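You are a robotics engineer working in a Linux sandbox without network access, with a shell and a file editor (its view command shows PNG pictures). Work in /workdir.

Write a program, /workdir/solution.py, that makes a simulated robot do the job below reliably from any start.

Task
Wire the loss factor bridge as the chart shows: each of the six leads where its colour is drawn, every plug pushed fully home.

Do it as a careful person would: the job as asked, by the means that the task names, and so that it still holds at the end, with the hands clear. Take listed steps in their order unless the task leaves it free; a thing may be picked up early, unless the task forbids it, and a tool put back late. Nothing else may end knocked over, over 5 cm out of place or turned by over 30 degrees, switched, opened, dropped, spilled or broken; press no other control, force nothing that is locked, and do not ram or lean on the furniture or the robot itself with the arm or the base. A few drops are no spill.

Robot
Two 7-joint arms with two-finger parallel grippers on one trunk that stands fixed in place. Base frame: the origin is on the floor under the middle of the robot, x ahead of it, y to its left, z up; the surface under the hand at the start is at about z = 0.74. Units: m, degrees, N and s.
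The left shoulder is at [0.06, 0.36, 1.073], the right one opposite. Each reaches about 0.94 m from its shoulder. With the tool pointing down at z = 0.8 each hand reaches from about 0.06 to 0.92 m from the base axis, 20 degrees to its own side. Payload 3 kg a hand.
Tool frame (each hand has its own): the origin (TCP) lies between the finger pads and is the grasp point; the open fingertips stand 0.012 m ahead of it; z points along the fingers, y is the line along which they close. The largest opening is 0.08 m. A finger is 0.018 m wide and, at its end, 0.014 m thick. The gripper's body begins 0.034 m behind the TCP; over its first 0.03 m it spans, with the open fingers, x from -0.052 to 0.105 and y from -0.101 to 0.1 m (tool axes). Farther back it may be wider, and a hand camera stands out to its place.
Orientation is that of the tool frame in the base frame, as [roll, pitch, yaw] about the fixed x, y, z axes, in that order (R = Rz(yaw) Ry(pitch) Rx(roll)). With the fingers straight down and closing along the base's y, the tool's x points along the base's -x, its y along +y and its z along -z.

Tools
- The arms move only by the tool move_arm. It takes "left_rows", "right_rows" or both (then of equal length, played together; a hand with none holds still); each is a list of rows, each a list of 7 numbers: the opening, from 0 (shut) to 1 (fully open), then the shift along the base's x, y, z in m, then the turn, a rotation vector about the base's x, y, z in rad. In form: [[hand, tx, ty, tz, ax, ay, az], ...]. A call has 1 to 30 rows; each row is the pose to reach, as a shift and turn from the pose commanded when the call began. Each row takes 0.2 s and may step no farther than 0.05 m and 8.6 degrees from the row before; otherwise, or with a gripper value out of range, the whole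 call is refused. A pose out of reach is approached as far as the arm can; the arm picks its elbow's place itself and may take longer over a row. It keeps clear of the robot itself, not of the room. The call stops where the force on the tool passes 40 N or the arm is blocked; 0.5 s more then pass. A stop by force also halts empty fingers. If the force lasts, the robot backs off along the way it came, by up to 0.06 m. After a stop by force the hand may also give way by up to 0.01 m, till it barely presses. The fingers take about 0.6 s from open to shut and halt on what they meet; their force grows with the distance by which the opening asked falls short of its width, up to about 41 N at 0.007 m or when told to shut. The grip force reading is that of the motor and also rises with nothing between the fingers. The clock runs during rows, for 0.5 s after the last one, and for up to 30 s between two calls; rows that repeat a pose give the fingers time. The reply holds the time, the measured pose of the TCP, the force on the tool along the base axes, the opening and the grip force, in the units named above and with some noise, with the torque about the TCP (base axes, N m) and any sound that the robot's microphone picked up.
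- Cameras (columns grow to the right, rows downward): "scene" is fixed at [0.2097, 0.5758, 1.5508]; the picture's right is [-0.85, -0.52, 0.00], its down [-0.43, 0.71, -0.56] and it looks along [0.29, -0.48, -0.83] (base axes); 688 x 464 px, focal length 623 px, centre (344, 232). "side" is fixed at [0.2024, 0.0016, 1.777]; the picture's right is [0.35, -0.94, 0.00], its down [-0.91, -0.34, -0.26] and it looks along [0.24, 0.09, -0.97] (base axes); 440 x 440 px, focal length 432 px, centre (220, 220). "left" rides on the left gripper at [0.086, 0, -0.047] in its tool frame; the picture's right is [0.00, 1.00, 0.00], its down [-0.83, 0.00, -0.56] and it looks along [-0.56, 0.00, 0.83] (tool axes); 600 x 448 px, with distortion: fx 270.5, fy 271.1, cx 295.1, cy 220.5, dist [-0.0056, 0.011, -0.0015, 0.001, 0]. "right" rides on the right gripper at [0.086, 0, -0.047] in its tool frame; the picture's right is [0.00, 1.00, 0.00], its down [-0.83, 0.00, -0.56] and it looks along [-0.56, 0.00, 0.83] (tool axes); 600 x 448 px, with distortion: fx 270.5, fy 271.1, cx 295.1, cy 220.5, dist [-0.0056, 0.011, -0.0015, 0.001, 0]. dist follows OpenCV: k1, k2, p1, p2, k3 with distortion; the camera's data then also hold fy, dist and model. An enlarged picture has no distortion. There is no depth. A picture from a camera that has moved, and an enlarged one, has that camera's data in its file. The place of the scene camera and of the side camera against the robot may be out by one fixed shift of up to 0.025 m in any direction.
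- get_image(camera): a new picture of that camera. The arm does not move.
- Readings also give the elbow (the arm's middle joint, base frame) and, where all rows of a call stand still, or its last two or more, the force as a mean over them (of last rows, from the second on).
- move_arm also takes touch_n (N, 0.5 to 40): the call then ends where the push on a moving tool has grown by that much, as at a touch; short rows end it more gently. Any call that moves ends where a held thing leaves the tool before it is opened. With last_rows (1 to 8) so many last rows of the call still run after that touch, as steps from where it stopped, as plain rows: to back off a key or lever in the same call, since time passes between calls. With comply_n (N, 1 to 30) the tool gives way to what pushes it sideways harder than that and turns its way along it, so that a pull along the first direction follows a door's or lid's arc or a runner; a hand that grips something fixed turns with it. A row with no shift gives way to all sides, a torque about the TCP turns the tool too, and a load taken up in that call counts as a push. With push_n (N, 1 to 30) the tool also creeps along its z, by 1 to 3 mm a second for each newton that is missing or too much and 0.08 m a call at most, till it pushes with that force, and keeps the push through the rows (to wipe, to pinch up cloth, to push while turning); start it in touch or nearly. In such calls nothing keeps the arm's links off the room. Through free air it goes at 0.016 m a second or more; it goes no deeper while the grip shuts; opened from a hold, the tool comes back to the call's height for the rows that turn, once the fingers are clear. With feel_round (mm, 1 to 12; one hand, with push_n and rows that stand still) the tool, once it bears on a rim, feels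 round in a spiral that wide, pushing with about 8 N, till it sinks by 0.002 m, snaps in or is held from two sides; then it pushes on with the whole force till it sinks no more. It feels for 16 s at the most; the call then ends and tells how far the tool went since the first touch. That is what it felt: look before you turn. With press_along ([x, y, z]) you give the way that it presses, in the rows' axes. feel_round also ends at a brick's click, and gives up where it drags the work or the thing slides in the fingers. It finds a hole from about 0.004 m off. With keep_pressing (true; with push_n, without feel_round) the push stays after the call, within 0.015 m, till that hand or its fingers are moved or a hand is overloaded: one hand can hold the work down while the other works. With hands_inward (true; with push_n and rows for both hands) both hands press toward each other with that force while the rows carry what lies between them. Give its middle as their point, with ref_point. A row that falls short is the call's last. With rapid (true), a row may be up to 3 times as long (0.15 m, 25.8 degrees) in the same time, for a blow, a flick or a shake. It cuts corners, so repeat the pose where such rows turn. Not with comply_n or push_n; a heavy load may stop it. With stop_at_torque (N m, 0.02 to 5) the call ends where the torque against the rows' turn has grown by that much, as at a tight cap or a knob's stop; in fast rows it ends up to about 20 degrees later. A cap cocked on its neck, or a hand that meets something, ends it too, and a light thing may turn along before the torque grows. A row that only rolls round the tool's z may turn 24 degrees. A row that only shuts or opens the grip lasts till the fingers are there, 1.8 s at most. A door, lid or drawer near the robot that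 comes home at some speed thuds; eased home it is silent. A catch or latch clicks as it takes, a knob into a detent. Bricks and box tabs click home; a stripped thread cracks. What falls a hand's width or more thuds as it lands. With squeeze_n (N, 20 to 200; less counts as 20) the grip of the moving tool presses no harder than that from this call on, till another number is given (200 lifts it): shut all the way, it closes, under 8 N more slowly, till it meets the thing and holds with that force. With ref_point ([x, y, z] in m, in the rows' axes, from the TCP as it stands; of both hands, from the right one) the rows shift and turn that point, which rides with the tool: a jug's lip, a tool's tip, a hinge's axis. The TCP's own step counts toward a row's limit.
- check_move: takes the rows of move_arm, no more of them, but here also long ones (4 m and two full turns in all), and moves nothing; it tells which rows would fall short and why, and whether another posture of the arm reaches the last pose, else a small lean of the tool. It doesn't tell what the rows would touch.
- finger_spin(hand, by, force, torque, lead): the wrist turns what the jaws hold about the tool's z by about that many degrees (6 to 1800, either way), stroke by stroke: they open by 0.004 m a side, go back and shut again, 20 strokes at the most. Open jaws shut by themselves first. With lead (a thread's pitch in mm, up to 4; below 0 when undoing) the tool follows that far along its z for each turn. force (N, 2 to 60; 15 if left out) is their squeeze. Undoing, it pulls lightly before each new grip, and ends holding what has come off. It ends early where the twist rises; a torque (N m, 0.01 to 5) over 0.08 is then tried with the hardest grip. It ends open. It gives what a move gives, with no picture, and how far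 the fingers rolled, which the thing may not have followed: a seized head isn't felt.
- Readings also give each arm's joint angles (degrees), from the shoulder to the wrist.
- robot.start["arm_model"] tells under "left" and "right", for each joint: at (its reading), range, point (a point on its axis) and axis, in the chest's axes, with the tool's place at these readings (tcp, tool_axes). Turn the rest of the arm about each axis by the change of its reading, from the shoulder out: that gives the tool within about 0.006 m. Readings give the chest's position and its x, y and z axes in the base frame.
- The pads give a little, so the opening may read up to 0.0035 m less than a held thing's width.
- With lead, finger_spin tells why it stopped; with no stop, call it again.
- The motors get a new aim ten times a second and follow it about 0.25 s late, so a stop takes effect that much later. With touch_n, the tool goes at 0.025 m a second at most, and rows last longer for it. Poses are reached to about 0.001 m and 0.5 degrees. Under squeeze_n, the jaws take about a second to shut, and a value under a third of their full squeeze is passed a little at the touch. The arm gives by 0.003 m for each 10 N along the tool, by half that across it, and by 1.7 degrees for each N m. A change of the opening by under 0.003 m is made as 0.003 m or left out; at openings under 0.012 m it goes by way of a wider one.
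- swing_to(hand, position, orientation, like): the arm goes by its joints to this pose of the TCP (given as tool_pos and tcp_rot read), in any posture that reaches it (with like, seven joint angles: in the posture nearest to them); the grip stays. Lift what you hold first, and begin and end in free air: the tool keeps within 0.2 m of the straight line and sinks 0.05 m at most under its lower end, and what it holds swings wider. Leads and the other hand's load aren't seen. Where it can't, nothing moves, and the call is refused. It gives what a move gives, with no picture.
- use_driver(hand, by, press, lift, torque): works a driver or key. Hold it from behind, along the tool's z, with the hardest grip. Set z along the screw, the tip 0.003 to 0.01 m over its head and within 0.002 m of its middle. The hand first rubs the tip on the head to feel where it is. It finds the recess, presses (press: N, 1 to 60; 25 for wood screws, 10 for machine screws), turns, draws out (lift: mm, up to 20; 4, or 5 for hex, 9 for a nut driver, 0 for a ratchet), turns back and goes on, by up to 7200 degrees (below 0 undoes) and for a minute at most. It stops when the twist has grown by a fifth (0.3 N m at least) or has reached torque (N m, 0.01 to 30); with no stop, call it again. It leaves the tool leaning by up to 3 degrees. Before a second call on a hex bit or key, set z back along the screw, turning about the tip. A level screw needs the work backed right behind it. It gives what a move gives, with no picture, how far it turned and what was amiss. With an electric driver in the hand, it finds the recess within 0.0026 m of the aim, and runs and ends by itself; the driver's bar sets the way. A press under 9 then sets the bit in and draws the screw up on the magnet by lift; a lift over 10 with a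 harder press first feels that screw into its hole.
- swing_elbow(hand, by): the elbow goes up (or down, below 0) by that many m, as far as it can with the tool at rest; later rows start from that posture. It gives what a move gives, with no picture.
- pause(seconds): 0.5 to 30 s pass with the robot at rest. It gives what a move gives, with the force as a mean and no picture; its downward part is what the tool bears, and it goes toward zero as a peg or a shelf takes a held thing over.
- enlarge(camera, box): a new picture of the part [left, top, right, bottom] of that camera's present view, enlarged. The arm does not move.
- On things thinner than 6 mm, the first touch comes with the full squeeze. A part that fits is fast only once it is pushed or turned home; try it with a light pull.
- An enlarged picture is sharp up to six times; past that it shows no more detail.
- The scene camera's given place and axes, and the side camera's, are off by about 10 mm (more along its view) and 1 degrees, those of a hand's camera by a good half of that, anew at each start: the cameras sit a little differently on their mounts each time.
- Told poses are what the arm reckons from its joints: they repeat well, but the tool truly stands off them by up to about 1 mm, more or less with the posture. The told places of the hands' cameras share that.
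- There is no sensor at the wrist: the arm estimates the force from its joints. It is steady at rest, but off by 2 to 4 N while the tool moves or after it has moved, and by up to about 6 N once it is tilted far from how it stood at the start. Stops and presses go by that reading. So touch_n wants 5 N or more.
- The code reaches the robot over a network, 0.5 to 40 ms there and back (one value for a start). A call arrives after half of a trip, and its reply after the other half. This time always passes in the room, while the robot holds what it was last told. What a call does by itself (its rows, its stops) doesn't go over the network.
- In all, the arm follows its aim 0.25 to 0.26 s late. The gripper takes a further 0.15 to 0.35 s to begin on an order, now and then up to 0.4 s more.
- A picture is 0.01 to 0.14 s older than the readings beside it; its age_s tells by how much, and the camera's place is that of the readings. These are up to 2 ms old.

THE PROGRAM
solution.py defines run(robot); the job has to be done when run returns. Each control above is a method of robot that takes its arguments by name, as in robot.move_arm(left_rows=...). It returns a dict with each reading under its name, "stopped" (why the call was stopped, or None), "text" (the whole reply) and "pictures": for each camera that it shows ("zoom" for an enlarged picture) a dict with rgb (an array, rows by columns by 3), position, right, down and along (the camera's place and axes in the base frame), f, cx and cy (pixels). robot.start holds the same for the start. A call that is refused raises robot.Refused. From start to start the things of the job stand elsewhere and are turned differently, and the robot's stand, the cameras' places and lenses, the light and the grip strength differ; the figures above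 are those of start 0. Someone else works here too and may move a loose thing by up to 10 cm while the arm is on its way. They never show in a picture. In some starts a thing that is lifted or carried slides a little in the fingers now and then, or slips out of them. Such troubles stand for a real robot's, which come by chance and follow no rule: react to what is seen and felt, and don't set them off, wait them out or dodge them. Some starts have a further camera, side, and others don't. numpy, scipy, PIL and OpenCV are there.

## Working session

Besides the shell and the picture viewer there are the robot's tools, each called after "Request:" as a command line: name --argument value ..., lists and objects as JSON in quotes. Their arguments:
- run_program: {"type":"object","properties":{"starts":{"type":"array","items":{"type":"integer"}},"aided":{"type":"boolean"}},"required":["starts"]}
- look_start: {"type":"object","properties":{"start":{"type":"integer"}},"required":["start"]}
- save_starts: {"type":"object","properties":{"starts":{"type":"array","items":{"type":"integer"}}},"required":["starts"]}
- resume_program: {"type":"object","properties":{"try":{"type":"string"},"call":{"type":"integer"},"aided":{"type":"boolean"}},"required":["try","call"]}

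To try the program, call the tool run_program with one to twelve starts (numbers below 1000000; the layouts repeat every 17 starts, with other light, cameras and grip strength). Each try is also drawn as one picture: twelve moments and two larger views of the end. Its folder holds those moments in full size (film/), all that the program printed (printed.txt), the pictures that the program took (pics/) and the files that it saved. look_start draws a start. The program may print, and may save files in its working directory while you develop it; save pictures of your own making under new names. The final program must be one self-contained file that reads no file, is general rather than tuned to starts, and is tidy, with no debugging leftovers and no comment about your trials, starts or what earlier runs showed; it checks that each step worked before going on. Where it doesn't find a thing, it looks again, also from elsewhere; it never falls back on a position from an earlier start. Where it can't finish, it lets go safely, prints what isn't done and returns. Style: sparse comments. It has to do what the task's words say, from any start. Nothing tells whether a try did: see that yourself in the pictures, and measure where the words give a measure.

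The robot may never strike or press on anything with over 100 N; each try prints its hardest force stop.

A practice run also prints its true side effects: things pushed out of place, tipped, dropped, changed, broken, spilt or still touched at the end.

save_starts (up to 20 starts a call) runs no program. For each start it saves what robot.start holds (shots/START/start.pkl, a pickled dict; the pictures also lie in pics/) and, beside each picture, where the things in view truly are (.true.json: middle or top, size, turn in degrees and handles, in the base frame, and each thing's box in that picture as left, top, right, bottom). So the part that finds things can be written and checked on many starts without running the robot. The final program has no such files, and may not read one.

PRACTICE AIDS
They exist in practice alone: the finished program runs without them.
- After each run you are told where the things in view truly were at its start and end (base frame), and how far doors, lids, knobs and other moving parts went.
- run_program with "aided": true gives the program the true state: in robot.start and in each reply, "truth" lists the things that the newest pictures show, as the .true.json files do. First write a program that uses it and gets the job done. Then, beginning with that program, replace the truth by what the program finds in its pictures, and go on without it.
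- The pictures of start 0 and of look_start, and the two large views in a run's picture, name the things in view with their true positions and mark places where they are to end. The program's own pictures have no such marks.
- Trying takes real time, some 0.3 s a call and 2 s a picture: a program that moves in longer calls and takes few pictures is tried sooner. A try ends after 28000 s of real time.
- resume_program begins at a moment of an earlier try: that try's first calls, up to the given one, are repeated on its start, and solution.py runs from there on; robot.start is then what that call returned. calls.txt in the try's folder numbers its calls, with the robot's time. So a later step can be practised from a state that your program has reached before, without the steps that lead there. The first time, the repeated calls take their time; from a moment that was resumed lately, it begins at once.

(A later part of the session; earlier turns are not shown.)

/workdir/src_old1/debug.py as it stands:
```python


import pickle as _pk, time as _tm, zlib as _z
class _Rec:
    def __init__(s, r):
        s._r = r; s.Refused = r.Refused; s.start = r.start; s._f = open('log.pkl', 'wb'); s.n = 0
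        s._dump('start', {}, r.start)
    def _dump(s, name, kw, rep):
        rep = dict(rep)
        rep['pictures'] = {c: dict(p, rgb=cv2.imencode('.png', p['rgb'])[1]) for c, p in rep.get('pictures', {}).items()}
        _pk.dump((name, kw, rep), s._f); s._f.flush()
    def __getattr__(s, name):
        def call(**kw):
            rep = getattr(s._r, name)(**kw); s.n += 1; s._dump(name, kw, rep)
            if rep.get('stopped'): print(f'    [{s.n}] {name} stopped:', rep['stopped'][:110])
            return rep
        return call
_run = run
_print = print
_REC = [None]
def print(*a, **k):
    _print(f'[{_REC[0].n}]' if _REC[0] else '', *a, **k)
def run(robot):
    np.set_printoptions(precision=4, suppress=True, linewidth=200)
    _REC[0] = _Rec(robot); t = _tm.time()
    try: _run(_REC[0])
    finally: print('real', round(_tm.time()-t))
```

```bash
cd /workdir && cat src/40_table.py src/45_cables.py
```

```text
COLOURS = ("red", "green", "blue", "yellow", "black")
UNSEEN, BARE = -2, -1
CELL = 0.001
LYING_Z = TABLE_Z + PLUG_RADIUS
TABLE_AHEAD, TABLE_LEFT = (-0.35, 0.13), (-0.51, 0.495)
WINDOW = 128
SURE = 1.05
PLUG_PLAN = block(np.arange(-0.026, 0.019, 0.004), (-0.009, -0.003, 0.003, 0.009), (0,))


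def plug_stencils():
    """For 72 directions the spectra of a plug's body, of the strip round it and of its pin, in table cells."""
    ticks = np.fft.fftfreq(WINDOW, 1 / WINDOW)
    ahead, left = np.meshgrid(ticks, ticks, indexing="ij")
    stencils = []
    for turn in np.radians(np.arange(0, 360, 5)):
        s = ahead * np.cos(turn) + left * np.sin(turn)
        t = np.abs(left * np.cos(turn) - ahead * np.sin(turn))
        body = (s < 15) & (s > -19) & (t < np.minimum(7.2, 15 + 0.55 * s))
        rim = ((s < 15) & (s > -19) & (t > 9.5) & (t < 12.5)) | ((s > 19) & (s < 28) & (t > 4) & (t < 9))
        rim |= (s < -24) & (s > -31) & (t > 6) & (t < 10)
        pin, beyond = (s > 19) & (s < 29) & (t < 1.7), (s > 32.5) & (s < 39) & (t < 2.5)
        sleeve = (s < -20) & (s > -35) & (t < 2.5)
        body, rim, pin, beyond, sleeve = (m / m.sum() for m in (body, rim, pin, beyond, sleeve))
        stencils.append((body, 0.25 * sleeve - 0.7 * rim, 0.4 * pin - 0.25 * beyond))
    return np.fft.rfft2(np.array(stencils))


def darkness(rgb, grey):
    """How much darker than the table round it each cell is, from 0 to 1; shadows beside darker things are left out."""
    bright = rgb.mean(2, dtype=np.float32)
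    nearest = ndimage.distance_transform_edt(~grey[::4, ::4], return_distances=False, return_indices=True)
    ground = ndimage.percentile_filter(bright[::4, ::4][tuple(nearest)], 65, size=(9, 13))
    ground = cv2.resize(cv2.GaussianBlur(ground, (0, 0), 1), bright.shape[::-1])
    dark = np.maximum(1 - bright / np.maximum(ground, 1), 0)
    return dark * np.clip(dark / (cv2.dilate(dark * grey, disc(5)) + 0.01) / 0.2 - 2.0, 0, 1)


def thick_parts(layer):
    return cv2.morphologyEx(layer, cv2.MORPH_OPEN, disc(4))


class Table:
    """A map from above of what lies on the table in front of the instruments, and the loose plugs on it."""

    def __init__(self, row):
        self.row = row
        ahead = np.arange(TABLE_AHEAD[1], TABLE_AHEAD[0], -CELL)
        left = np.arange(TABLE_LEFT[1], TABLE_LEFT[0], -CELL)
        self.grid = (row.place(0, 0, LYING_Z) + ahead[:, None, None] * row.inward
                     + left[None, :, None] * row.leftward)
        self.kind = np.full(self.grid.shape[:2], UNSEEN, np.int8)
        self.go_stale()
        self.plugs = []
        self.stencils = plug_stencils()

    def cell(self, points):
        ahead, left = self.row.local(points)
        lines, cols = np.round((TABLE_AHEAD[1] - ahead) / CELL), np.round((TABLE_LEFT[1] - left) / CELL)
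        return (np.clip(lines, 0, self.kind.shape[0] - 1).astype(int),
                np.clip(cols, 0, self.kind.shape[1] - 1).astype(int))

    def kinds(self, points):
        return self.kind[self.cell(points)]

    def cover(self, plug, start, end):
        """The length of another lead's cable that lies on a stretch of the plug."""
        steps = np.arange(-0.027, 0.0145, CELL)
        steps = steps[(steps >= start) & (steps <= end)]
        aside = np.arange(-0.005, 0.0051, CELL)
        kinds = self.kinds(plug.middle + steps[:, None, None] * plug.axis + aside[:, None] * plug.across)
        on_plug = np.abs(aside) < 0.0025 + 0.5 * np.maximum(steps[:, None] + 0.021, 0)
        return CELL * np.sum((on_plug & (kinds >= 0) & (kinds != COLOURS.index(plug.colour))).sum(1) >= 2)

    def trace(self, plug):
        """Points of the plug's cable, 5 mm apart, as far as the map shows it."""
        points, yaw, turns = [np.r_[plug.along(PLUG_TAIL)[:2], LYING_Z]], plug.yaw + 180, np.arange(-30, 31, 3)
        ray = block(np.arange(0.002, 0.021, 0.002), (-CELL, 0, CELL), (0,))
        while len(points) < 36:
            kinds = np.array([self.kinds(Plug(None, points[-1], heading(yaw + turn)).world(ray)) for turn in turns])
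            own = np.mean(kinds == COLOURS.index(plug.colour), 1)
            best = np.argmax(own + 0.3 * np.mean((kinds != BARE) & (kinds < 4), 1) * (own < 1) - 0.004 * np.abs(turns))
            if own[best] < 0.2:
                break
            yaw += turns[best]
            points.append(points[-1] + 0.005 * heading(yaw))
        return np.array(points)

    def without(self, plug):
        """The map as it would be without the plug and the first stretch of its cable."""
        course = np.stack(self.cell(np.vstack([plug.along(PIN_TIP), self.trace(plug)]))[::-1], 1)
        gone = cv2.polylines(np.zeros(self.kind.shape, np.uint8), [course.astype(np.int32)], False, 1, 22)
        return np.where((gone > 0) & (self.kind == COLOURS.index(plug.colour)), BARE, self.kind)

    def go_stale(self):
        self.fresh, self.searches, self.refuted = np.zeros(self.kind.shape, bool), 0, []

    def is_fresh(self, points):
        return self.fresh[self.cell(points)]

    def update(self, view, covers):
        """Takes in a view; covers are convex bodies that hide the table. Gives the plugs that it shows."""
        height = view.position[2] - LYING_Z
        aside = np.linalg.norm(self.grid[..., :2] - view.position[:2], axis=2)
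        lines, cols = np.nonzero(aside < 0.8 * height)
        if len(lines) < 400:
            return []
        part = np.s_[lines.min():lines.max() + 1, cols.min():cols.max() + 1]
        grid = self.grid[part]
        in_frame = view.sees(grid) & (aside[part] < 0.8 * height)
        seen = in_frame & (view.sample(grid, shadow_of(view, covers, view.rgb.shape)) == 0)
        if seen.sum() < 400:
            return []
        rgb = view.sample(grid, cv2.GaussianBlur(view.rgb, (0, 0), 0.35 * max(CELL * view.focal[0] / height, 1)))
        layers, vivid = colour_layers(rgb, np.median(rgb[seen], 0))
        dark = darkness(rgb, seen & (vivid < 0.2)) * (1 - vivid)
        layers["black"] = np.clip((dark - 0.2) / 0.22, 0, 1)
        stack = np.stack([layers[colour] * seen for colour in COLOURS]).astype(np.float32)
        self.kind[part][seen] = np.where((stack[:4].max(0) > 0.5) | (dark > 0.5), stack.argmax(0), BARE)[seen]
        shown = np.zeros(self.kind.shape, bool)
        shown[part] = seen
        self.fresh |= shown

        def is_shown(plug, share):
            return shown[self.cell(plug.world(PLUG_PLAN))].mean() >= share

        kept = [plug for plug in self.plugs if not is_shown(plug, 0.95)]
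        found = [plug for plug in self.find_plugs(stack, seen, grid) if is_shown(plug, 0.95)
                 or (is_shown(plug, 0.8) and all(old.score < plug.score for old in kept if plug.overlaps(old)))]
        self.plugs = found + [old for old in kept if not any(map(old.overlaps, found))]
        self.debug = (rgb, stack, seen, part)  # DBG
        return found

    def find_plugs(self, stack, seen, grid):
        pad, reach = WINDOW // 2, 12
        stack = np.pad(stack, ((0, 0), (pad, pad), (pad, pad)))
        unseen = np.pad(~seen, pad, constant_values=True)
        gold = cv2.dilate(stack[COLOURS.index("yellow")], disc(1))
        candidates = []
        for colour, own in zip(COLOURS, stack):
            others = stack[:4].sum(0) - own * (colour != "black")
            hidden = np.maximum(others - cv2.dilate(thick_parts(others), disc(2)), unseen)
            filled = cv2.morphologyEx(own, cv2.MORPH_CLOSE, disc(3))
            body = np.minimum(thick_parts(np.maximum(filled, hidden)), np.maximum((own + 2 * filled) / 3, 0.5 * hidden))
            layers = np.stack([body, own, np.maximum(gold, 0.4 * hidden)])
            thick = cv2.blur(np.minimum(body, filled), (13, 13))
            peaks = (thick > 0.45) & (thick >= cv2.dilate(thick, disc(9)))
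            taken = np.zeros(own.shape, np.uint8)
            for line, col in np.argwhere(peaks[pad:-pad, pad:-pad]):
                if taken[line, col]:
                    continue
                cv2.circle(taken, (int(col), int(line)), 7, 1, -1)
                spectra = np.fft.rfft2(layers[:, line:line + WINDOW, col:col + WINDOW])
                scores = np.fft.irfft2(np.einsum("tkij,kij->tij", self.stencils, spectra))
                scores = scores[:, pad - reach:pad + reach + 1, pad - reach:pad + reach + 1]
                turn, down, right = np.unravel_index(scores.argmax(), scores.shape)
                middle = grid[line, col] - CELL * ((down - reach) * self.row.inward + (right - reach) * self.row.leftward)
                candidates.append(Plug(colour, middle, heading(self.row.yaw + 5 * turn), scores.max()))
        plugs = []
        for plug in sorted(candidates, key=lambda candidate: -candidate.score):
            if plug.score > 0.8 and not any(map(plug.overlaps, plugs + self.refuted)):
                plugs.append(plug)
        self.candidates = plugs  # DBG
        return plugs


CABLE_LENGTH = 0.45
SHARES = np.linspace(0, 1, 45)[:, None]
BLEND = np.array([1, 5, 10, 10, 5, 1]) * SHARES ** np.arange(6) * (1 - SHARES) ** np.arange(5, -1, -1)


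def cable_between(first, second):
    """The likely course, seen from above, of a lead's cable between its two plugs."""
    a, b = first.along(PLUG_TAIL)[:2], second.along(PLUG_TAIL)[:2]
    back_a, back_b = -first.axis[:2], -second.axis[:2]
    back = (back_a + back_b) / 2
    wide = unit(b - a) * max(0.03 - 0.12 * np.linalg.norm(b - a), 0)
    curves = np.array([BLEND @ [a, a + 0.3 * depth * back_a, 0.75 * a + 0.25 * b + depth * back - wide,
                                0.25 * a + 0.75 * b + depth * back + wide, b + 0.3 * depth * back_b, b]
                       for depth in np.arange(0.02, 0.36, 0.01)])
    return curves[np.abs(np.linalg.norm(np.diff(curves, axis=1), axis=2).sum(1) - CABLE_LENGTH).argmin()]


def chance_of_cover(cable, plug):
    """How likely a cable that is foreseen along this course will lie over or close beside the plug."""
    run = np.r_[0, np.linalg.norm(np.diff(cable, axis=0), axis=1).cumsum()]
    doubt = 0.012 + 0.12 * np.minimum(run, run[-1] - run)
    body = np.array([plug.along(s)[:2] for s in (-0.02, -0.005, 0.01)])
    distance = np.linalg.norm(cable[:, None] - body, axis=2).min(1)
    return float((np.minimum(0.02 / doubt, 1) * np.exp(-(np.maximum(distance - 0.013, 0) / doubt) ** 2)).max())


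def encloses(cable, plug):
    return cv2.pointPolygonTest(cable.astype(np.float32), tuple(map(float, plug.middle[:2])), False) > 0


def home_plug(row, socket):
    return Plug(WIRING[LEAD_OF[socket]], row.sockets[socket] - 0.016 * row.inward, row.inward)


def span(first, second):
    return float(np.linalg.norm(first.along(PLUG_TAIL) - second.along(PLUG_TAIL)))


def on_its_side(row, socket, plug, other_socket, other):
    """How far a plug lies to that side of another on which its socket is; below zero they have changed sides."""
    return (row.local(plug.middle)[1] - row.local(other.middle)[1]) * np.sign(other_socket - socket)


class Forecast:
    """Foresees which loose plugs the cables will come to lie on, and the order that spares them best."""

    def __init__(self, row, ends, filled, leads):
        self.row, self.ends, self.filled, self.leads = row, ends, frozenset(filled), leads
        for name in ("cable", "cover", "strain", "best"):
            setattr(self, name, functools.cache(getattr(self, name)))

    def end(self, socket, is_home):
        return home_plug(self.row, socket) if is_home else self.ends[socket]

    def cable(self, lead, done):
        return cable_between(*(self.end(socket, socket in done) for socket in lead))

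    def cover(self, socket, lead, done):
        as_it_lies = done == self.filled.intersection(lead)
        grip = Grip(self.ends[socket], 0, GRIP_TILT, 0, -0.006, 0.0022)
        if done and self.row.local(grip.position)[0] > -0.1 and not hand_is_clear(self.row, done, grip.position, grip.angles, grip.gap):
            return max(0.5, chance_of_cover(self.cable(lead, done), self.ends[socket]))
        return chance_of_cover(self.cable(lead, done), self.ends[socket]) * (0.3 if as_it_lies else 1.0)

    def risk(self, socket, leads, done):
        return sum(self.cover(socket, lead, done.intersection(lead)) for lead in leads if socket not in lead)

    def strain(self, socket, mate_is_home):
        """A cost for twisting the lead or dragging its other plug along."""
        home, mate = home_plug(self.row, socket), self.end(MATE[socket], mate_is_home)
        margin = on_its_side(self.row, socket, home, MATE[socket], mate)
        return 0.6 * (margin < 0) + 0.4 * (margin < 0.035) + 1.0 * (span(home, mate) > CABLE_LENGTH + 0.01)

    def best(self, done):
        """The least cost of bringing the other plugs home, and that order with each plug's risk of being covered."""
        plans, loose = [], set(itertools.chain(*self.leads)) - done
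        for socket in loose:
            cost, order = self.best(done | {socket})
            risk = self.risk(socket, self.leads, done)
            cost += 0.2 * sum(self.risk(other, [LEAD_OF[socket]], done | {socket}) for other in loose)
            cost += risk + self.strain(socket, MATE[socket] in done) - 0.0005 * socket * len(done)
            plans.append((cost, [(socket, risk), *order]))
        return min(plans, default=(0.0, []))

    def in_the_way(self, socket):
        """Whether any lead will at some time lie round or near this socket's plug."""
        states = [(lead, self.filled.union(done).intersection(lead))
                  for lead in self.leads for done in (lead[:1], lead[1:], lead)]
        return any(self.cover(socket, lead, done) > 0.1 or encloses(self.cable(lead, done), self.ends[socket])
                   for lead, done in states)
```

```bash
cd /workdir && cat src/50_grips.py src/60_hand.py
```

```text
GRIP_TILT = 35
FINGER = np.array([[x, y, z] for z, thick, half in ((0.0125, 0.0145, 0.0095), (-0.036, 0.027, 0.012))
                   for x in (-half, half) for y in (0, thick)])
PALM = block((-0.03, 0.03), (-0.102, 0.102), (-0.036, -0.10))
HAND = np.vstack([block(np.linspace(-0.03, 0.03, 9), np.linspace(-0.102, 0.102, 19), (-0.036, -0.055, -0.075, -0.10)),
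                  block((-0.053,), (-0.017, 0, 0.017), (-0.044, -0.06, -0.08)),
                  block((0.073, 0.097), (-0.023, 0, 0.023), (-0.05,)), block((0.117,), (-0.023, 0, 0.023), (-0.07,)),
                  block((-0.06, 0.06), (-0.06, 0.06), (-0.14, -0.2, -0.26))])


def fingers(gap):
    return [(FINGER + [0, gap / 2, 0]) * [1, side, 1] for side in (1, -1)]


def hand_covers(arm):
    return [arm.at() + part @ arm.axes().T for part in (*fingers(arm.read("finger_gap")), PALM)]


def instruments(row):
    return np.array([row.place(*corner) for corner in block((0, 0.11), (-0.325, 0.325), (TABLE_Z, 0.87))])


def hand_is_clear(row, filled, position, angles, gap):
    """Whether the hand keeps off the instruments, the chart and the plugs that are home."""
    points = position + np.vstack([HAND, *fingers(gap)]) @ attitude(angles).T
    ahead, left = row.local(points)
    height = points[:, 2] - TABLE_Z
    top = np.select([ahead > 0.11, ahead > 0.03, ahead > -0.001], [1.0, 0.133, 0.084], -1.0)
    if ((np.abs(left) < 0.33) & (height < top)).any():
        return False
    low = left[height < np.select([ahead > -0.042, ahead > -0.07], [0.052, 0.044], -1.0)]
    return not (np.abs(low[:, None] - SOCKET_SPOTS[list(filled)]) < 0.012).any()


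def shoulder_of(arm):
    return np.add(arm.robot.start["chest position"], arm.robot.start["arm_model"][arm.name]["point"][0])


def stretch(arm, position, angles):
    """The distance from the shoulder to the wrist, which shows how far the arm has to reach."""
    return np.linalg.norm(position - 0.207 * attitude(angles)[:, 2] - shoulder_of(arm)) - 0.088


def in_reach(arm, position, angles):
    """Whether the arm, with its elbow out, can hold the tool like this."""
    bearing = yaw_of(position - shoulder_of(arm))
    return (0.17 < stretch(arm, position, angles) < 0.69 and position[1] * arm.side > -0.3
            and -65 < (angles[0] - bearing) * arm.side < 270)


def grip_kind(grip):
    return type(grip), grip.flip, grip.tilt


def tip_drop(tilt):
    return 0.012 * np.cos(np.radians(tilt)) + 0.009 * np.sin(np.radians(tilt))


class Grip:
    """A way to take a lying plug: from behind (flip 0) or from its pin's side (flip 180), offset along it."""

    widths = (0.0125, 0.0175)
    offsets = (-0.006, -0.011, -0.002, 0.0005, 0.006, 0.011)

    def __init__(self, plug, flip, tilt, skew, offset, clearance):
        self.plug, self.flip, self.tilt, self.skew, self.offset = plug, flip, tilt, skew, offset
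        self.clearance, self.traps = clearance, False
        self.angles = np.array([wrap(plug.yaw + flip + skew), tilt, 0.0])
        self.gap = 0.025 + 0.0005 * abs(skew)
        self.position = plug.along(offset)
        self.position[2] = max(self.position[2], LYING_Z - 0.0007) - PLUG_RADIUS + clearance + tip_drop(tilt)
        self.cost = (3 * bool(flip) + (GRIP_TILT - tilt) / 20 + abs(skew) / 10 + 60 * abs(offset + 0.006)
                     + 0.1 * (clearance > 0.003))

    def hover(self):
        return self.position - 0.04 * heading(self.angles[0]) + 0.06 * UP

    def held(self):
        """The plug as it will sit in the tool frame once the jaws have squared it."""
        axis = heading(self.angles[0] - self.flip) * np.cos(np.radians(self.plug.pitch)) + self.plug.axis[2] * UP
        middle = self.plug.along(self.offset) - self.offset * axis
        return (middle - self.position) @ attitude(self.angles), axis @ attitude(self.angles)

    def can_bring(self, there):
        return not self.traps or there.distance(self.plug) < 0.13

    def pose_for(self, there, side):
        """The hand's pose when the plug lies there."""
        angles = (there.yaw + self.flip * side, self.tilt, 0)
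        return there.middle - attitude(angles) @ self.held()[0], angles

    def under_fingers(self, inner):
        spread = np.arange(inner, self.gap / 2 + 0.0165, 0.002)
        patch = block(np.arange(-0.011, 0.0151, 0.002), np.r_[spread, -spread], (0,))
        return Plug(None, self.position, heading(self.angles[0])).world(patch)

    def on_plugs(self, table, points):
        share = 0.0
        for other in table.plugs:
            if 0.012 < other.distance(self.plug) < 0.25 and other.score > SURE:
                s, t = (points - other.middle) @ other.axis, np.abs((points - other.middle) @ other.across)
                share += np.mean((s > -0.03) & (s < 0.031) & (t < np.where(np.abs(s + 0.002) < 0.019, 0.009, 0.004)))
        return 60 * share + 3 * (share > 0)

    def weigh(self, table):
        """Adds a cost for what lies where the fingers come down, or on the plug between them."""
        points = self.under_fingers(0.0105 + 0.00025 * abs(self.skew))
        kinds = table.kinds(points)
        cables = np.mean(kinds >= 0)
        cover = table.cover(self.plug, self.offset - 0.012, self.offset + 0.012)
        self.traps = cover > 0.002
        self.cost += cables * (12 if self.clearance < 0.003 else 3) + self.on_plugs(table, points) + self.traps * (4 + 100 * cover)


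class RearGrip(Grip):
    """A grip that leaves enough of the plug free to push it home."""

    offsets = Grip.offsets[:4]


class Tow(Grip):
    """A way to take a plug's cable, further back, and tow the plug out."""

    widths = (0.0003, 0.006)

    def __init__(self, plug, flip, tilt, course, k):
        self.plug, self.flip, self.tilt, self.traps = plug, flip, tilt, False
        self.back = unit(course[k + 2] - course[k - 2])
        self.angles, self.gap = np.array([wrap(yaw_of(-self.back) + flip), tilt, 0.0]), 0.014
        self.position = np.r_[course[k, :2], TABLE_Z + tip_drop(tilt) - 0.0005]
        self.cost = 2.5 + 3 * bool(flip) + abs(tilt - 22) / 40 + 0.08 * abs(k - 4) + 3 * (1 + self.back @ plug.axis)

    def can_bring(self, there):
        move = there.middle - self.plug.middle
        back = move @ self.back
        return 0.05 < back < 0.25 and np.linalg.norm(move - back * self.back) < min(back, 0.08)

    def pose_for(self, there, side):
        return self.position + (there.middle - self.plug.middle) * [1, 1, 0] + 0.004 * UP, self.angles

    def weigh(self, table):
        points = self.under_fingers(0.001)
        kinds = table.kinds(points)
        aside = np.abs((points - self.position) @ heading(self.angles[0] + 90))
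        own = kinds == COLOURS.index(self.plug.colour)
        clutter = np.where(own, aside > 0.005, kinds >= 0)
        self.cost += (70 * clutter.mean() + self.on_plugs(table, points) + 4 * np.mean(kinds == UNSEEN)
                      + 3 * (1 - own[aside < 0.002].mean()))


def best_grip(table, filled, plug, kind, failed):
    """The cheapest grip of a kind (class, flip, tilt) with the hand clear of the instruments, or None."""
    if kind[0] is Tow:
        course = table.trace(plug)
        grips = [Tow(plug, *kind[1:], course, k) for k in range(3, len(course) - 2)]
    else:
        grips = [kind[0](plug, *kind[1:], skew, offset, clearance) for skew in range(-28, 29, 7)
                 for offset in kind[0].offsets for clearance in (0.0022, 0.0045)]
    for grip in grips:
        grip.weigh(table)
        for old in failed:
            distance = np.linalg.norm((old.position - grip.position)[:2])
            if old.widths == grip.widths and distance < 0.02:
                grip.cost += 1.5 + 2 * (distance < 0.004 and old.tilt == grip.tilt)
    return next((grip for grip in sorted(grips, key=lambda grip: grip.cost)
                 if hand_is_clear(table.row, filled, grip.position, grip.angles, grip.gap)), None)


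TO_PLUG_IN = (RearGrip, 0, GRIP_TILT)
TO_SHIFT = list(itertools.product((Grip, Tow), (0, 180), (GRIP_TILT, 22, 10)))


TUG_N = 12


class Hand(Arm):
    """An arm with the skills to take a plug, carry it, lay it down and push it into a socket."""

    def __init__(self, robot, name):
        super().__init__(robot, name)
        self.colour = self.held = self.taken = None

    def confirm(self, reached):
        if self.held and self.read("finger_gap") < 0.010:
            self.held = None
            raise Trouble(f"the {self.colour} plug slipped out of the {self.name} hand")
        if not reached:
            raise Trouble(f"the {self.name} arm did not get through: {self.reply['stopped'] or 'out of reach'}")

    def move(self, waypoints, **options):
        self.confirm(self.follow(waypoints, **options))

    def carry(self, waypoints):
        """Moves slowly, and stops where a cable holds the hand back."""
        self.confirm(self.travel(waypoints, step=0.03, touch_n=TUG_N))

    def held_plug(self):
        return Plug(self.colour, self.at() + self.axes() @ self.held[0], self.axes() @ self.held[1])

    def take(self, grip):
        """From above the plug: comes down round it, or round its cable, and shuts."""
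        self.move([(grip.position + 0.022 * UP, grip.angles)], gap=grip.gap, step=0.025)
        if not self.go(grip.position, grip.angles, step=0.005, touch_n=8):
            if np.linalg.norm(self.at() - grip.position) > 0.003:
                raise Trouble(f"the fingers could not come down round the {grip.plug.colour} lead")
            self.go(self.position + 0.001 * UP)
        self.go(gap=0.0, rest=2)
        dbg("   gap", self.read("finger_gap"), self.read("grasp_force"), self.at() - grip.position, self.force())  # DBG
        if not grip.widths[0] < self.read("finger_gap") < grip.widths[1]:
            self.go(gap=grip.gap, rest=2)
            raise Trouble(f"the {grip.plug.colour} lead was not gripped well")
        if not isinstance(grip, Tow):
            self.colour, self.held, self.taken = grip.plug.colour, grip.held(), grip.plug

    def tow(self, grip, end):
        self.carry([(grip.position + 0.01 * grip.back + 0.005 * UP, None), (grip.position + 0.04 * grip.back + 0.02 * UP, None),
                    (end - 0.015 * grip.back + 0.016 * UP, None), (end, None)])
        dbg("   towed", self.read("finger_gap"), self.force())  # DBG
        self.release(grip.gap)

    def release(self, gap=0.026):
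        self.held = None
        self.go(gap=gap, rest=2)
        self.carry([(self.position + 0.025 * UP, None), (self.position + 0.06 * UP - 0.015 * heading(self.angles[0]), None)])

    def lay_down(self):
        """Lowers the held plug till it or a fingertip is on the table, and gives it as it lies."""
        plug = self.held_plug()
        lowest = min(plug.world(PLUG_BODY)[:, 2].min(), (self.at() + FINGER @ self.axes().T)[:, 2].min() - 0.001)
        target = self.position - (lowest - TABLE_Z - 0.0015) * UP
        self.follow([(target + 0.015 * UP, None)], step=0.02)
        self.go(target, step=0.005, touch_n=7)
        return Plug(plug.colour, np.r_[plug.middle[:2], LYING_Z], heading(plug.yaw))

    def measure_held(self):
        """Looks at how the plug sits between the fingers."""
        guess = self.held_plug()
        view = self.close_up([guess.along(-0.005), guess.along(PIN_TIP)], 0.011)
        fits = []
        for shift in (0, 0.004, -0.004, 0.008, -0.008, 0.012, -0.012):
            start = guess.moved([shift, 0, 0, 0, 0])
            fits.append(fit_plug(view, start, (0.004, 0.001, 0.003, 0.02, 0.08), hand_covers(self)))
            if min(fits[-1][1:]) > 0.85:
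                break
        plug, body, pin = max(fits, key=lambda fit: fit[1] + fit[2])
        d = plug.middle - guess.middle  # DBG
        dbg("   held: along %.1f across %.1f up %.1f yaw %.1f pitch %.1f agree %.2f %.2f" % (d @ guess.axis * 1000, d @ guess.across * 1000, d[2] * 1000, plug.yaw - guess.yaw, plug.pitch, body, pin))  # DBG
        if body < 0.45 or pin < 0.45:
            raise Trouble(f"the {self.colour} plug does not sit well in the fingers")
        self.held = (plug.middle - self.at()) @ self.axes(), plug.axis @ self.axes()

    def front_of(self, socket):
        """Two poses from which the hand, with a plug in it, sees the socket's hole."""
        angles = (self.row.yaw, GRIP_TILT, 0)
        return [(self.row.place(-0.125, SOCKET_SPOTS[socket] + 0.045 * self.side, CARRY_Z), angles),
                (self.row.place(-0.100, SOCKET_SPOTS[socket], CARRY_Z - 0.022), angles)]

    def find_hole(self, socket):
        """Sights the socket's hole from both poses in front of it and gives its place."""
        guess, sightings = self.row.sockets[socket], []
        for pose in self.front_of(socket):
            self.move([pose], step=0.025, rest=2)
            view = self.close_up(guess, 0.02)
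            pixel = find_ring(view, guess, self.row.inward, 0.005)
            if pixel is not None:
                sightings.append((view.position, unit(view.rays(pixel)[0])))
        matrix = np.eye(3) / 0.0012 ** 2
        vector = matrix @ guess
        for origin, ray in sightings:
            weight = (np.eye(3) - np.outer(ray, ray)) / 0.00012 ** 2
            matrix, vector = matrix + weight, vector + weight @ origin
        hole = np.linalg.solve(matrix, vector)
        dbg("   hole", len(sightings), ((hole - guess) * 1000).round(1))  # DBG
        return hole

    def pose_at(self, hole):
        """The pose that holds the plug level with its pin's tip at the hole."""
        plug = self.held_plug()
        angles = self.angles + [wrap(self.row.yaw - plug.yaw), -np.clip(plug.pitch, -10, 10), 0]
        return hole - attitude(angles) @ (self.held[0] + PIN_TIP * self.held[1]), angles

    def push_home(self, face):
        """Pushes on in small steps till the plug snaps in; face is the TCP's place with the pin's tip at the hole."""
        inward = self.row.inward
        depth, push = (self.at() - face) @ inward, (self.rest_force - self.force()) @ inward
        for _ in range(16):
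            self.go(self.position + (0.003 if push < 12 and depth < 0.009 else 0.0015) * inward, pressing=True, rest=0)
            depth, push = (self.at() - face) @ inward, (self.rest_force - self.force()) @ inward
            dbg("      push %.1f mm %.1f N" % (depth * 1000, push), ((self.at() - face) * 1000).round(1), self.force(), self.reply.get("heard"))  # DBG
            snapped = "snap" in self.reply["text"]
            if snapped or push > 32 or self.reply["stopped"] or (push > 14 and depth < 0.003):
                break
        self.go(self.position - max(push - 3, 0) * 0.0003 * inward)
        return snapped, depth

    def insert(self, socket, filled):
        """Finds the hole, aims the pin at it and pushes the plug home."""
        inward = self.row.inward
        for lift in (0.0, 0.0, 0.0015, -0.0015):
            hole = self.find_hole(socket)
            self.measure_held()
            face, angles = self.pose_at(hole + lift * UP)
            if (abs(self.held_plug().pitch) > 13
                    or not hand_is_clear(self.row, filled, face + (PIN_LENGTH - 0.001) * inward, angles, 0.016)):
                raise Trouble(f"the {self.colour} plug has slid too far in the fingers")
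            self.move([(face - 0.03 * inward, angles), (face - 0.006 * inward, angles)], step=0.012)
            self.move([(face - 0.003 * inward, angles)])
            self.rest_force = self.force()
            dbg("   pre", ((self.at() - face) * 1000).round(1), self.rest_force, self.read("elbow"))  # DBG
            self.go(face + 0.007 * inward, angles, step=0.002, touch_n=7)
            dbg("   stage1", ((self.at() - face) * 1000).round(1), self.force())  # DBG
            snapped, depth = self.push_home(face)
            if snapped or depth > PIN_LENGTH - 0.001:
                self.release()
                return
            self.go(self.position - (max(depth, 0) + 0.015) * inward, step=0.004)
        raise Trouble(f"the {self.colour} plug did not go into socket {socket + 1}")

    def push_again(self, plug, socket):
        """Takes hold of a plug that is not quite home and pushes it in; True if it went all the way."""
        grip = Grip(plug, 0, GRIP_TILT, 0, -0.006, 0.0022)
        self.take(grip)
        self.rest_force = self.force()
        snapped, depth = self.push_home(self.at() + self.row.sockets[socket] - plug.along(PIN_TIP))
        self.release()
        return snapped or depth > PIN_LENGTH - 0.002

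    def seated(self, socket):
        """Looks down on the socket. Gives the plug in it and how far that stands out, or None if there is none."""
        home = home_plug(self.row, socket)
        self.confirm(self.travel([(self.row.place(-0.045, SOCKET_SPOTS[socket], 0.855), (self.row.yaw, GRIP_TILT, 0))], rest=2))
        view, covers = self.close_up(home.along(-0.008), 0.03), [instruments(self.row), *hand_covers(self)]
        fits = [fit_plug(view, home.moved([-back, 0, 0, 0, 0]), (0.003, 0.0005, 0.0003, 0.02, 0.01), covers)
                for back in (0, 0.005, 0.010)]
        plug, body, _ = max(fits, key=lambda fit: fit[1])
        dbg("   seated", socket, ((plug.middle - home.middle) * 1000).round(1), "agree %.2f" % body)  # DBG
        return (plug, (home.middle - plug.middle) @ self.row.inward) if body > 0.5 else None
```

```bash
cd /workdir && cat src/70_job.py src/debug.py
```

```text
NEAR_LEADS, FAR_LEADS = list(WIRING)[:4], list(WIRING)[4:]
# Where along the row the far leads' plugs wait, clear of the other leads: the outer plug first.
WAITING_SPOTS = {9: 0.42, 11: 0.35, 7: -0.39, 1: -0.32}
SEARCH_PLACES = [(ahead + shift, left + shift) for shift in (0.0, 0.05, -0.06)
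                 for ahead, left in ((0.0, 0.42), (-0.13, 0.37), (-0.13, 0.12), (-0.13, -0.12), (-0.13, -0.37), (0.0, -0.42))]


class Job:
    """Keeps track of the leads and sockets and chooses what to do next."""

    def __init__(self, robot):
        self.hands = [Hand(robot, name) for name in SIDE]
        self.filled, self.ends, self.failed_grips, self.out_of_reach = {}, {}, [], []
        self.shifts = dict.fromkeys(LEAD_OF, 0)
        self.row = self.table = None

    def prepare(self):
        for hand in self.hands:
            hand.follow(hand.way_to((0.44, 0.5 * hand.side, 1.06), (180 * hand.side, 0, 0)), rest=0)
        for hand in self.hands:
            calibrate(hand, find_row(hand))
            if not self.table:
                self.row, self.table = hand.row, Table(hand.row)
            for left in (0.12, 0.37):
                self.look(hand, -0.13, left * hand.side, 1.0)
            hand.park()

    def use(self, hand):
        for other in self.hands:
            if other is not hand and other.row:
                other.park()
        if hand.swivel()[0] < 5:
            dbg("   lost posture", hand.name)  # DBG
            hand.take_posture()
        return hand

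    def covers(self, hand):
        home = [home_plug(self.row, socket).world(PLUG_BODY * 1.2) for socket in self.filled]
        return [instruments(self.row), *hand_covers(hand), *home]

    def look(self, hand, ahead, left, height):
        """Maps the table from above the given place."""
        position = self.row.place(np.clip(ahead, -0.2, 0.03 if abs(left) > 0.33 else -0.03) - 0.06, left, height)
        self.use(hand).travel(hand.way_to(position, (self.row.yaw, 22, 0)), rest=2)
        self.table.update(hand.picture([70, 0, 530, 345]), self.covers(hand))

    def hand_for(self, point):
        """The hand that is at work already if it reaches the point with ease, else the nearer one."""
        return min(self.hands, key=lambda hand: -hand.side * point[1] + 0.3 * np.linalg.norm(hand.position - point))

    def was_seen(self, *plugs):
        """Looks at those places that have not been seen since the last move; True if there were none."""
        seen = True
        for plug in plugs:
            if not self.table.is_fresh(plug.middle):
                self.look(self.hand_for(plug.middle), *self.row.local(plug.middle), 0.97)
                self.table.fresh[self.table.cell(plug.middle)], seen = True, False
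        return seen

    def assign(self):
        """Gives each socket its plug, left to left so that no lead is twisted. Returns the colours in doubt."""
        self.ends, doubts = {socket: home_plug(self.row, socket) for socket in self.filled}, []
        for colour in COLOURS:
            sockets = [k for k in range(12) if WIRING[LEAD_OF[k]] == colour and k not in self.filled]
            plugs = sorted((plug for plug in self.table.plugs if plug.colour == colour), key=lambda plug: -plug.score)
            if sockets and sum(plug.score > SURE for plug in plugs) != len(sockets):
                doubts.append(colour)
            if len(plugs) >= len(sockets):
                self.ends.update(zip(sockets, sorted(plugs[:len(sockets)], key=lambda plug: -self.row.local(plug.middle)[1])))
        return doubts

    def locate(self):
        """Looks again at plugs that are in doubt, and searches the table from other places for those missing."""
        side = min(self.hands, key=lambda hand: hand.position[2]).side
        while doubts := self.assign():
            if self.was_seen(*(plug for plug in self.table.plugs if plug.colour in doubts)):
                if self.table.searches >= (len(SEARCH_PLACES) if len(self.ends) < 12 else 6):
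                    return
                dbg("search", self.table.searches, [(p.colour, np.round(self.row.local(p.middle), 2).tolist(), round(float(p.score), 2)) for p in self.table.plugs if p.colour in doubts])  # DBG
                ahead, left = SEARCH_PLACES[self.table.searches]
                self.table.searches += 1
                self.look(self.hand_for(self.row.place(ahead, side * left, 1.0)), ahead, side * left, 1.0)

    def lift_and_carry(self, grip, position, angles):
        """Waypoints from a grip, along a lane in front of the plugs that are home, to a pose."""
        start, front = grip.position, grip.plug.world(block(np.arange(0.016, 0.032, CELL), np.arange(-5, 6) * CELL, (0,)))
        foreign = ~np.isin(self.table.kinds(front), (UNSEEN, BARE, COLOURS.index("yellow"), COLOURS.index(grip.plug.colour)))
        if self.table.cover(grip.plug, grip.offset + 0.012, 1) > 0.002 or foreign.mean() > 0.15:
            way = [(start + 0.004 * UP, grip.angles), (start + 0.012 * UP - 0.04 * grip.plug.axis, grip.angles)]
        else:
            way = [(start + 0.03 * UP, grip.angles)]
        (ahead, left), (end_ahead, end_left) = self.row.local(way[-1][0]), self.row.local(position)
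        lane = -0.17 if abs(left - end_left) > 0.15 else -0.125
        return way + [(self.row.place(min(ahead, lane), left, position[2]), grip.angles),
                      (self.row.place(min(end_ahead, lane), end_left, position[2]), angles), (position, angles)]

    def come_over(self, hand, grip, ends):
        """Brings the hand over the plug; False if it could not take it so, or bring it to the given poses."""
        grip.angles[0] = (wrap(grip.angles[0] * hand.side - 70) + 70) * hand.side
        way = (hand, grip.flip, grip.tilt)
        if (not all(in_reach(hand, *pose) for pose in [(grip.position, grip.angles), (grip.hover(), grip.angles), *ends])
                or any(np.linalg.norm(grip.position - spot) < 0.02 and way == old for spot, old in self.out_of_reach)):
            return False
        if self.use(hand).travel(hand.way_to(grip.hover(), grip.angles), gap=grip.gap, rest=2):
            hand.keep_elbow_out()
            if hand.can_reach(grip.position, grip.angles):
                return True
        dbg("   cannot come over", hand.name, grip.position, grip.angles, hand.reply["stopped"], np.round(hand.read("joint angles")))  # DBG
        self.out_of_reach.append((grip.position, way))
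        return False

    def look_closer(self, hand, grip):
        """Takes a close look from above and gives the corrected grip, or None if things are not as they seemed."""
        plug = grip.plug
        view, covers = hand.close_up([plug.middle, grip.position], 0.055), self.covers(hand)
        self.table.update(view, covers)
        near = [other for other in self.table.plugs if other.colour == plug.colour and other.distance(plug) < 0.02
                and abs(wrap(other.yaw - plug.yaw)) < 25]
        if not near:
            dbg("!! gone", plug.colour)  # DBG
            return None
        plug = near[0]
        if not isinstance(grip, Tow):
            fitted, body, pin = fit_plug(view, plug, (0.003, 0.003, 0.002, 0.1, 0.06), covers)
            dbg("   fit", fitted.middle, "yaw %.1f pitch %.1f agree %.2f %.2f score %.2f" % (fitted.yaw, fitted.pitch, body, pin, plug.score))  # DBG
            self.table.plugs.remove(plug)
            if body < 0.4 and plug.score < SURE:
                self.table.refuted.append(plug)
                return None
            plug = fitted if body > 0.4 else plug
            self.table.plugs.append(plug)
        closer = best_grip(self.table, self.filled, plug, grip_kind(grip), self.failed_grips)
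        dbg("   grip", closer and (type(closer).__name__, closer.flip, closer.tilt, getattr(closer, "skew", 0), getattr(closer, "offset", 0), getattr(closer, "clearance", 0), bool(closer.traps), round(float(closer.cost), 2)), round(float(grip.cost), 2))  # DBG
        if not closer or closer.cost > grip.cost + 2.5 or np.linalg.norm(closer.position - grip.position) > 0.04:
            return None
        closer.angles[0] = grip.angles[0] + wrap(closer.angles[0] - grip.angles[0])
        return closer

    def take(self, hand, grip):
        self.table.go_stale()
        self.failed_grips.append(grip)
        hand.take(grip)
        self.failed_grips.pop()
        self.table.plugs.remove(grip.plug)
        hand.close_up([grip.plug.along(-0.015), grip.plug.along(PIN_TIP), grip.position], 0.03)  # DBG

    def plug_in(self, socket):
        """Puts the socket's plug in if one hand can do it all; False if none can."""
        plug = self.ends[socket]
        grip = best_grip(self.table, self.filled, plug, TO_PLUG_IN, self.failed_grips)
        if not grip or grip.cost + 3 * grip.traps > 4.5 + 1.5 * self.shifts[socket]:
            dbg("no direct grip for", socket, grip and (round(float(grip.cost), 1), bool(grip.traps)))  # DBG
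            return False
        for hand in sorted(self.hands, key=lambda hand: -hand.side * (plug.middle + self.row.sockets[socket])[1]):
            front = hand.front_of(socket)
            home = (self.row.place(-0.01, SOCKET_SPOTS[socket], SOCKET_Z + 0.01), front[0][1])
            if self.come_over(hand, grip, front + [home]):
                dbg("PLUG", plug.colour, np.round(self.row.local(plug.middle), 3), round(plug.yaw), "->", socket, hand.name)  # DBG
                if grip := self.look_closer(hand, grip):
                    self.take(hand, grip)
                    hand.carry(self.lift_and_carry(grip, *front[0]))
                    hand.insert(socket, self.filled)
                    self.check(hand, socket, 0.003)
                return True
        return False

    def check(self, hand, socket, allowed):
        """Sees that the socket's plug stands out by no more than is allowed, and pushes it again if it does."""
        self.filled.pop(socket, None)
        for _ in range(3):
            found = hand.seated(socket)
            if not found:
                raise Trouble(f"socket {socket + 1} is empty")
            if found[1] < allowed:
                self.filled[socket] = hand, found[1]
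                return
            if hand.push_again(found[0], socket):
                allowed = 0.003
        raise Trouble(f"the plug in socket {socket + 1} does not go home")

    def free_spots(self, socket, goal):
        """Places to lay the socket's plug down, near a given one along the row; the best first."""
        plug, spots = self.ends[socket], []
        kind = self.table.without(plug)
        patch = block(np.arange(-0.034, 0.04, 0.003), np.arange(-0.033, 0.034, 0.003), (0,))
        for ahead, left in itertools.product(np.arange(-0.265, -0.099, 0.015), np.arange(-0.435, 0.44, 0.015)):
            there = Plug(plug.colour, self.row.place(ahead, left, LYING_Z), self.row.inward)
            kinds = kind[self.table.cell(there.world(patch))]
            cost = 6 * abs(left - goal) + 4 * abs(ahead + 0.15) + 16 * np.mean(kinds >= 0) + np.mean(kinds == UNSEEN)
            cost += 25 * max(0.23 - stretch(self.hands[int(there.middle[1] < 0)], there.along(-0.045) + 0.07 * UP, (0, GRIP_TILT, 0)), 0)
            cost += 40 * max(min(0.04 + 0.02 * self.shifts[socket], 0.1) - there.distance(plug), 0)
            for k, other in self.ends.items():
                if k != socket:
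                    cost += 5 * (other.distance(there) < 0.055)
                    if k == MATE[socket] or (other.colour == plug.colour and k not in self.filled):
                        cost += 4 * (on_its_side(self.row, socket, there, k, other) < 0.04)
            cost += 40 * max(span(there, self.ends.get(MATE[socket], there)) - (CABLE_LENGTH - 0.04), 0)
            spots.append((cost, there))
        return sorted(spots, key=lambda spot: spot[0])

    def shift(self, socket, goal=None):
        """Lays the plug down in a free place near the goal along the row, or near by; False if no hand can."""
        plug, options = self.ends[socket], []
        spots = self.free_spots(socket, self.row.local(plug.middle)[1] if goal is None else goal)
        if not self.was_seen(spots[0][1]):
            return True
        grips = [best_grip(self.table, self.filled, plug, kind, self.failed_grips) for kind in TO_SHIFT]
        for grip, hand in itertools.product(filter(None, grips), self.hands):
            for cost, there in (spot for spot in spots if grip.can_bring(spot[1])):
                position, angles = grip.pose_for(there, hand.side)
                if (in_reach(hand, position + 0.06 * UP, angles) and in_reach(hand, position, angles)
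                        and hand_is_clear(self.row, self.filled, position, angles, 0.026)):
                    options.append((grip.cost + cost - hand.side * (plug.middle + there.middle)[1], grip, hand, there))
                    break
        for _, grip, hand, there in sorted(options, key=lambda option: option[0]):
            if self.come_over(hand, grip, []):
                dbg("PULL" if isinstance(grip, Tow) else "SHIFT", socket, plug.colour, np.round(self.row.local(plug.middle), 3), round(plug.yaw), "->", np.round(self.row.local(there.middle), 3), hand.name)  # DBG
                if grip := self.look_closer(hand, grip):
                    self.shifts[socket] += 1
                    self.take(hand, grip)
                    position, angles = grip.pose_for(there, hand.side)
                    if isinstance(grip, Tow):
                        self.table.plugs.append(there)
                        hand.tow(grip, position)
                    else:
                        height = TABLE_Z + 0.045 if grip.traps else CARRY_Z
                        hand.carry(self.lift_and_carry(grip, np.r_[position[:2], height], angles))
                        self.table.plugs.append(hand.lay_down())
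                        hand.release()
                return True
        dbg("!! cannot shift", socket)  # DBG
        return False

    def clear_the_way(self, forecast):
        """Moves a far lead's plug aside if a cable would come to lie on it; True if there was something to see to."""
        for socket, goal in WAITING_SPOTS.items():
            lead = LEAD_OF[socket]
            if (all(k in self.ends and k not in self.filled for k in lead) and not self.shifts[socket]
                    and abs(self.row.local(self.ends[socket].middle)[1]) < abs(goal) - 0.03
                    and any(map(forecast.in_the_way, lead))
                    and (not self.was_seen(self.ends[socket]) or self.shift(socket, goal))):
                return True
        return False

    def advance(self, lead):
        """Plugs in an end of a far lead, or brings one nearer by as much as its cable allows."""
        sockets = [k for k in lead if k not in self.filled]
        if not self.was_seen(*(self.ends[k] for k in sockets)):
            return True
        forecast = Forecast(self.row, self.ends, self.filled, [lead])
        if any(forecast.strain(k, MATE[k] in self.filled) < 0.5 and self.plug_in(k) for k in sockets):
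            return True

        def gain(k):
            home = home_plug(self.row, k)
            return self.ends[k].distance(home) - self.free_spots(k, SOCKET_SPOTS[k])[0][1].distance(home) - 0.02 * self.shifts[k]

        return any(self.shift(k, SOCKET_SPOTS[k]) for k in sorted(sockets, key=gain, reverse=True))

    def step(self):
        """Takes one look, or moves one plug."""
        self.locate()
        near, far = ([lead for lead in leads if all(k in self.ends for k in lead)] for leads in (NEAR_LEADS, FAR_LEADS))
        forecast = Forecast(self.row, self.ends, self.filled, near)
        cost, order = forecast.best(forecast.filled)
        dbg("plan %.2f" % cost, [(k, round(r, 2)) for k, r in order])  # DBG
        if order and self.clear_the_way(forecast):
            return
        for socket, _ in order:
            if not self.was_seen(self.ends[socket], self.ends[MATE[socket]]) or self.plug_in(socket) or self.shift(socket):
                return
        if not any(self.advance(lead) for lead in far if any(k not in self.filled for k in lead)):
            self.table.go_stale()
            self.out_of_reach.clear()
            raise Trouble("no loose plug can be found and reached")

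    def inspect(self):
        """Looks once more at every plug that was put in."""
        for hand in self.hands:
            for socket, (by, standing_out) in sorted(self.filled.items(), reverse=hand.side < 0):
                if by is hand:
                    self.check(self.use(hand), socket, standing_out + 0.0008)

    def make_safe(self):
        """Lays down whatever a hand still holds, and lifts the hands off the table."""
        for hand in self.hands:
            if hand.held:
                ahead, left = self.row.local(hand.position)
                socket = min((k for k in self.ends if k not in self.filled), key=lambda k: self.ends[k].distance(hand.taken))
                there = self.free_spots(socket, (left + self.row.local(hand.taken.middle)[1]) / 2)[0][1]
                angles = (self.row.yaw + 180 * round((hand.angles[0] - self.row.yaw) / 180), hand.angles[1], 0)
                hand.follow([(self.row.place(min(ahead, -0.08), left, hand.position[2] + 0.005), None),
                             (np.r_[(there.middle - attitude(angles) @ hand.held[0])[:2], CARRY_Z], angles)], step=0.02)
                self.table.plugs.append(hand.lay_down())
                hand.release()
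            elif hand.position[2] < TRAVEL_Z:
                hand.go(gap=max(hand.gap, 0.026))
                hand.go(np.r_[hand.position[:2], TRAVEL_Z], step=0.025)

    def work(self):
        self.prepare()
        troubles = 0
        for _ in range(150):
            try:
                self.make_safe()
                if troubles > 12:
                    return
                if len(self.filled) == 12:
                    return self.inspect()
                self.step()
            except Trouble as trouble:
                print(trouble)
                troubles += 1


def run(robot):
    job = Job(robot)
    try:
        job.work()
    except Trouble as trouble:
        print(trouble)
    for hand in job.hands:
        hand.park()
    print("filled", sorted(job.filled))


import pickle as _pk, time as _tm
class _Rec:
    def __init__(s, r):
        s._r = r; s.Refused = r.Refused; s.start = r.start; s._f = open('log.pkl', 'wb'); s.n = 0; s.t = 0
        s._dump('start', {}, r.start)
    def _dump(s, name, kw, rep):
        rep = dict(rep)
        rep['pictures'] = {c: dict(p, rgb=cv2.imencode('.png', p['rgb'])[1]) for c, p in rep.get('pictures', {}).items()}
        _pk.dump((name, kw, rep), s._f); s._f.flush()
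    def __getattr__(s, name):
        def call(**kw):
            try: rep = getattr(s._r, name)(**kw)
            except s.Refused as e:
                dbg('REFUSED', name, str(e)[:300]); raise
            s.n += 1; s._dump(name, kw, rep); s.t = rep.get('time_s', s.t)
            if rep.get('stopped'): dbg(f'    {name} stopped:', rep['stopped'][:130])
            return rep
        return call
_run = run
_print = print
_REC = [None]
_F = [None]
def dbg(*a):
    _print(f'[{_REC[0].n}]' if _REC[0] else '', *a, file=_F[0], flush=True)
def print(*a):
    dbg('!!', *a); _print(f'[{_REC[0].n}]' if _REC[0] else '', *a)
def run(robot):
    np.set_printoptions(precision=3, suppress=True, linewidth=200)
    _F[0] = open('dbg.txt', 'w')
    _REC[0] = _Rec(robot); t = _tm.time()
    try: _run(_REC[0])
    finally: dbg('real', round(_tm.time()-t), 'sim', _REC[0].t)
```

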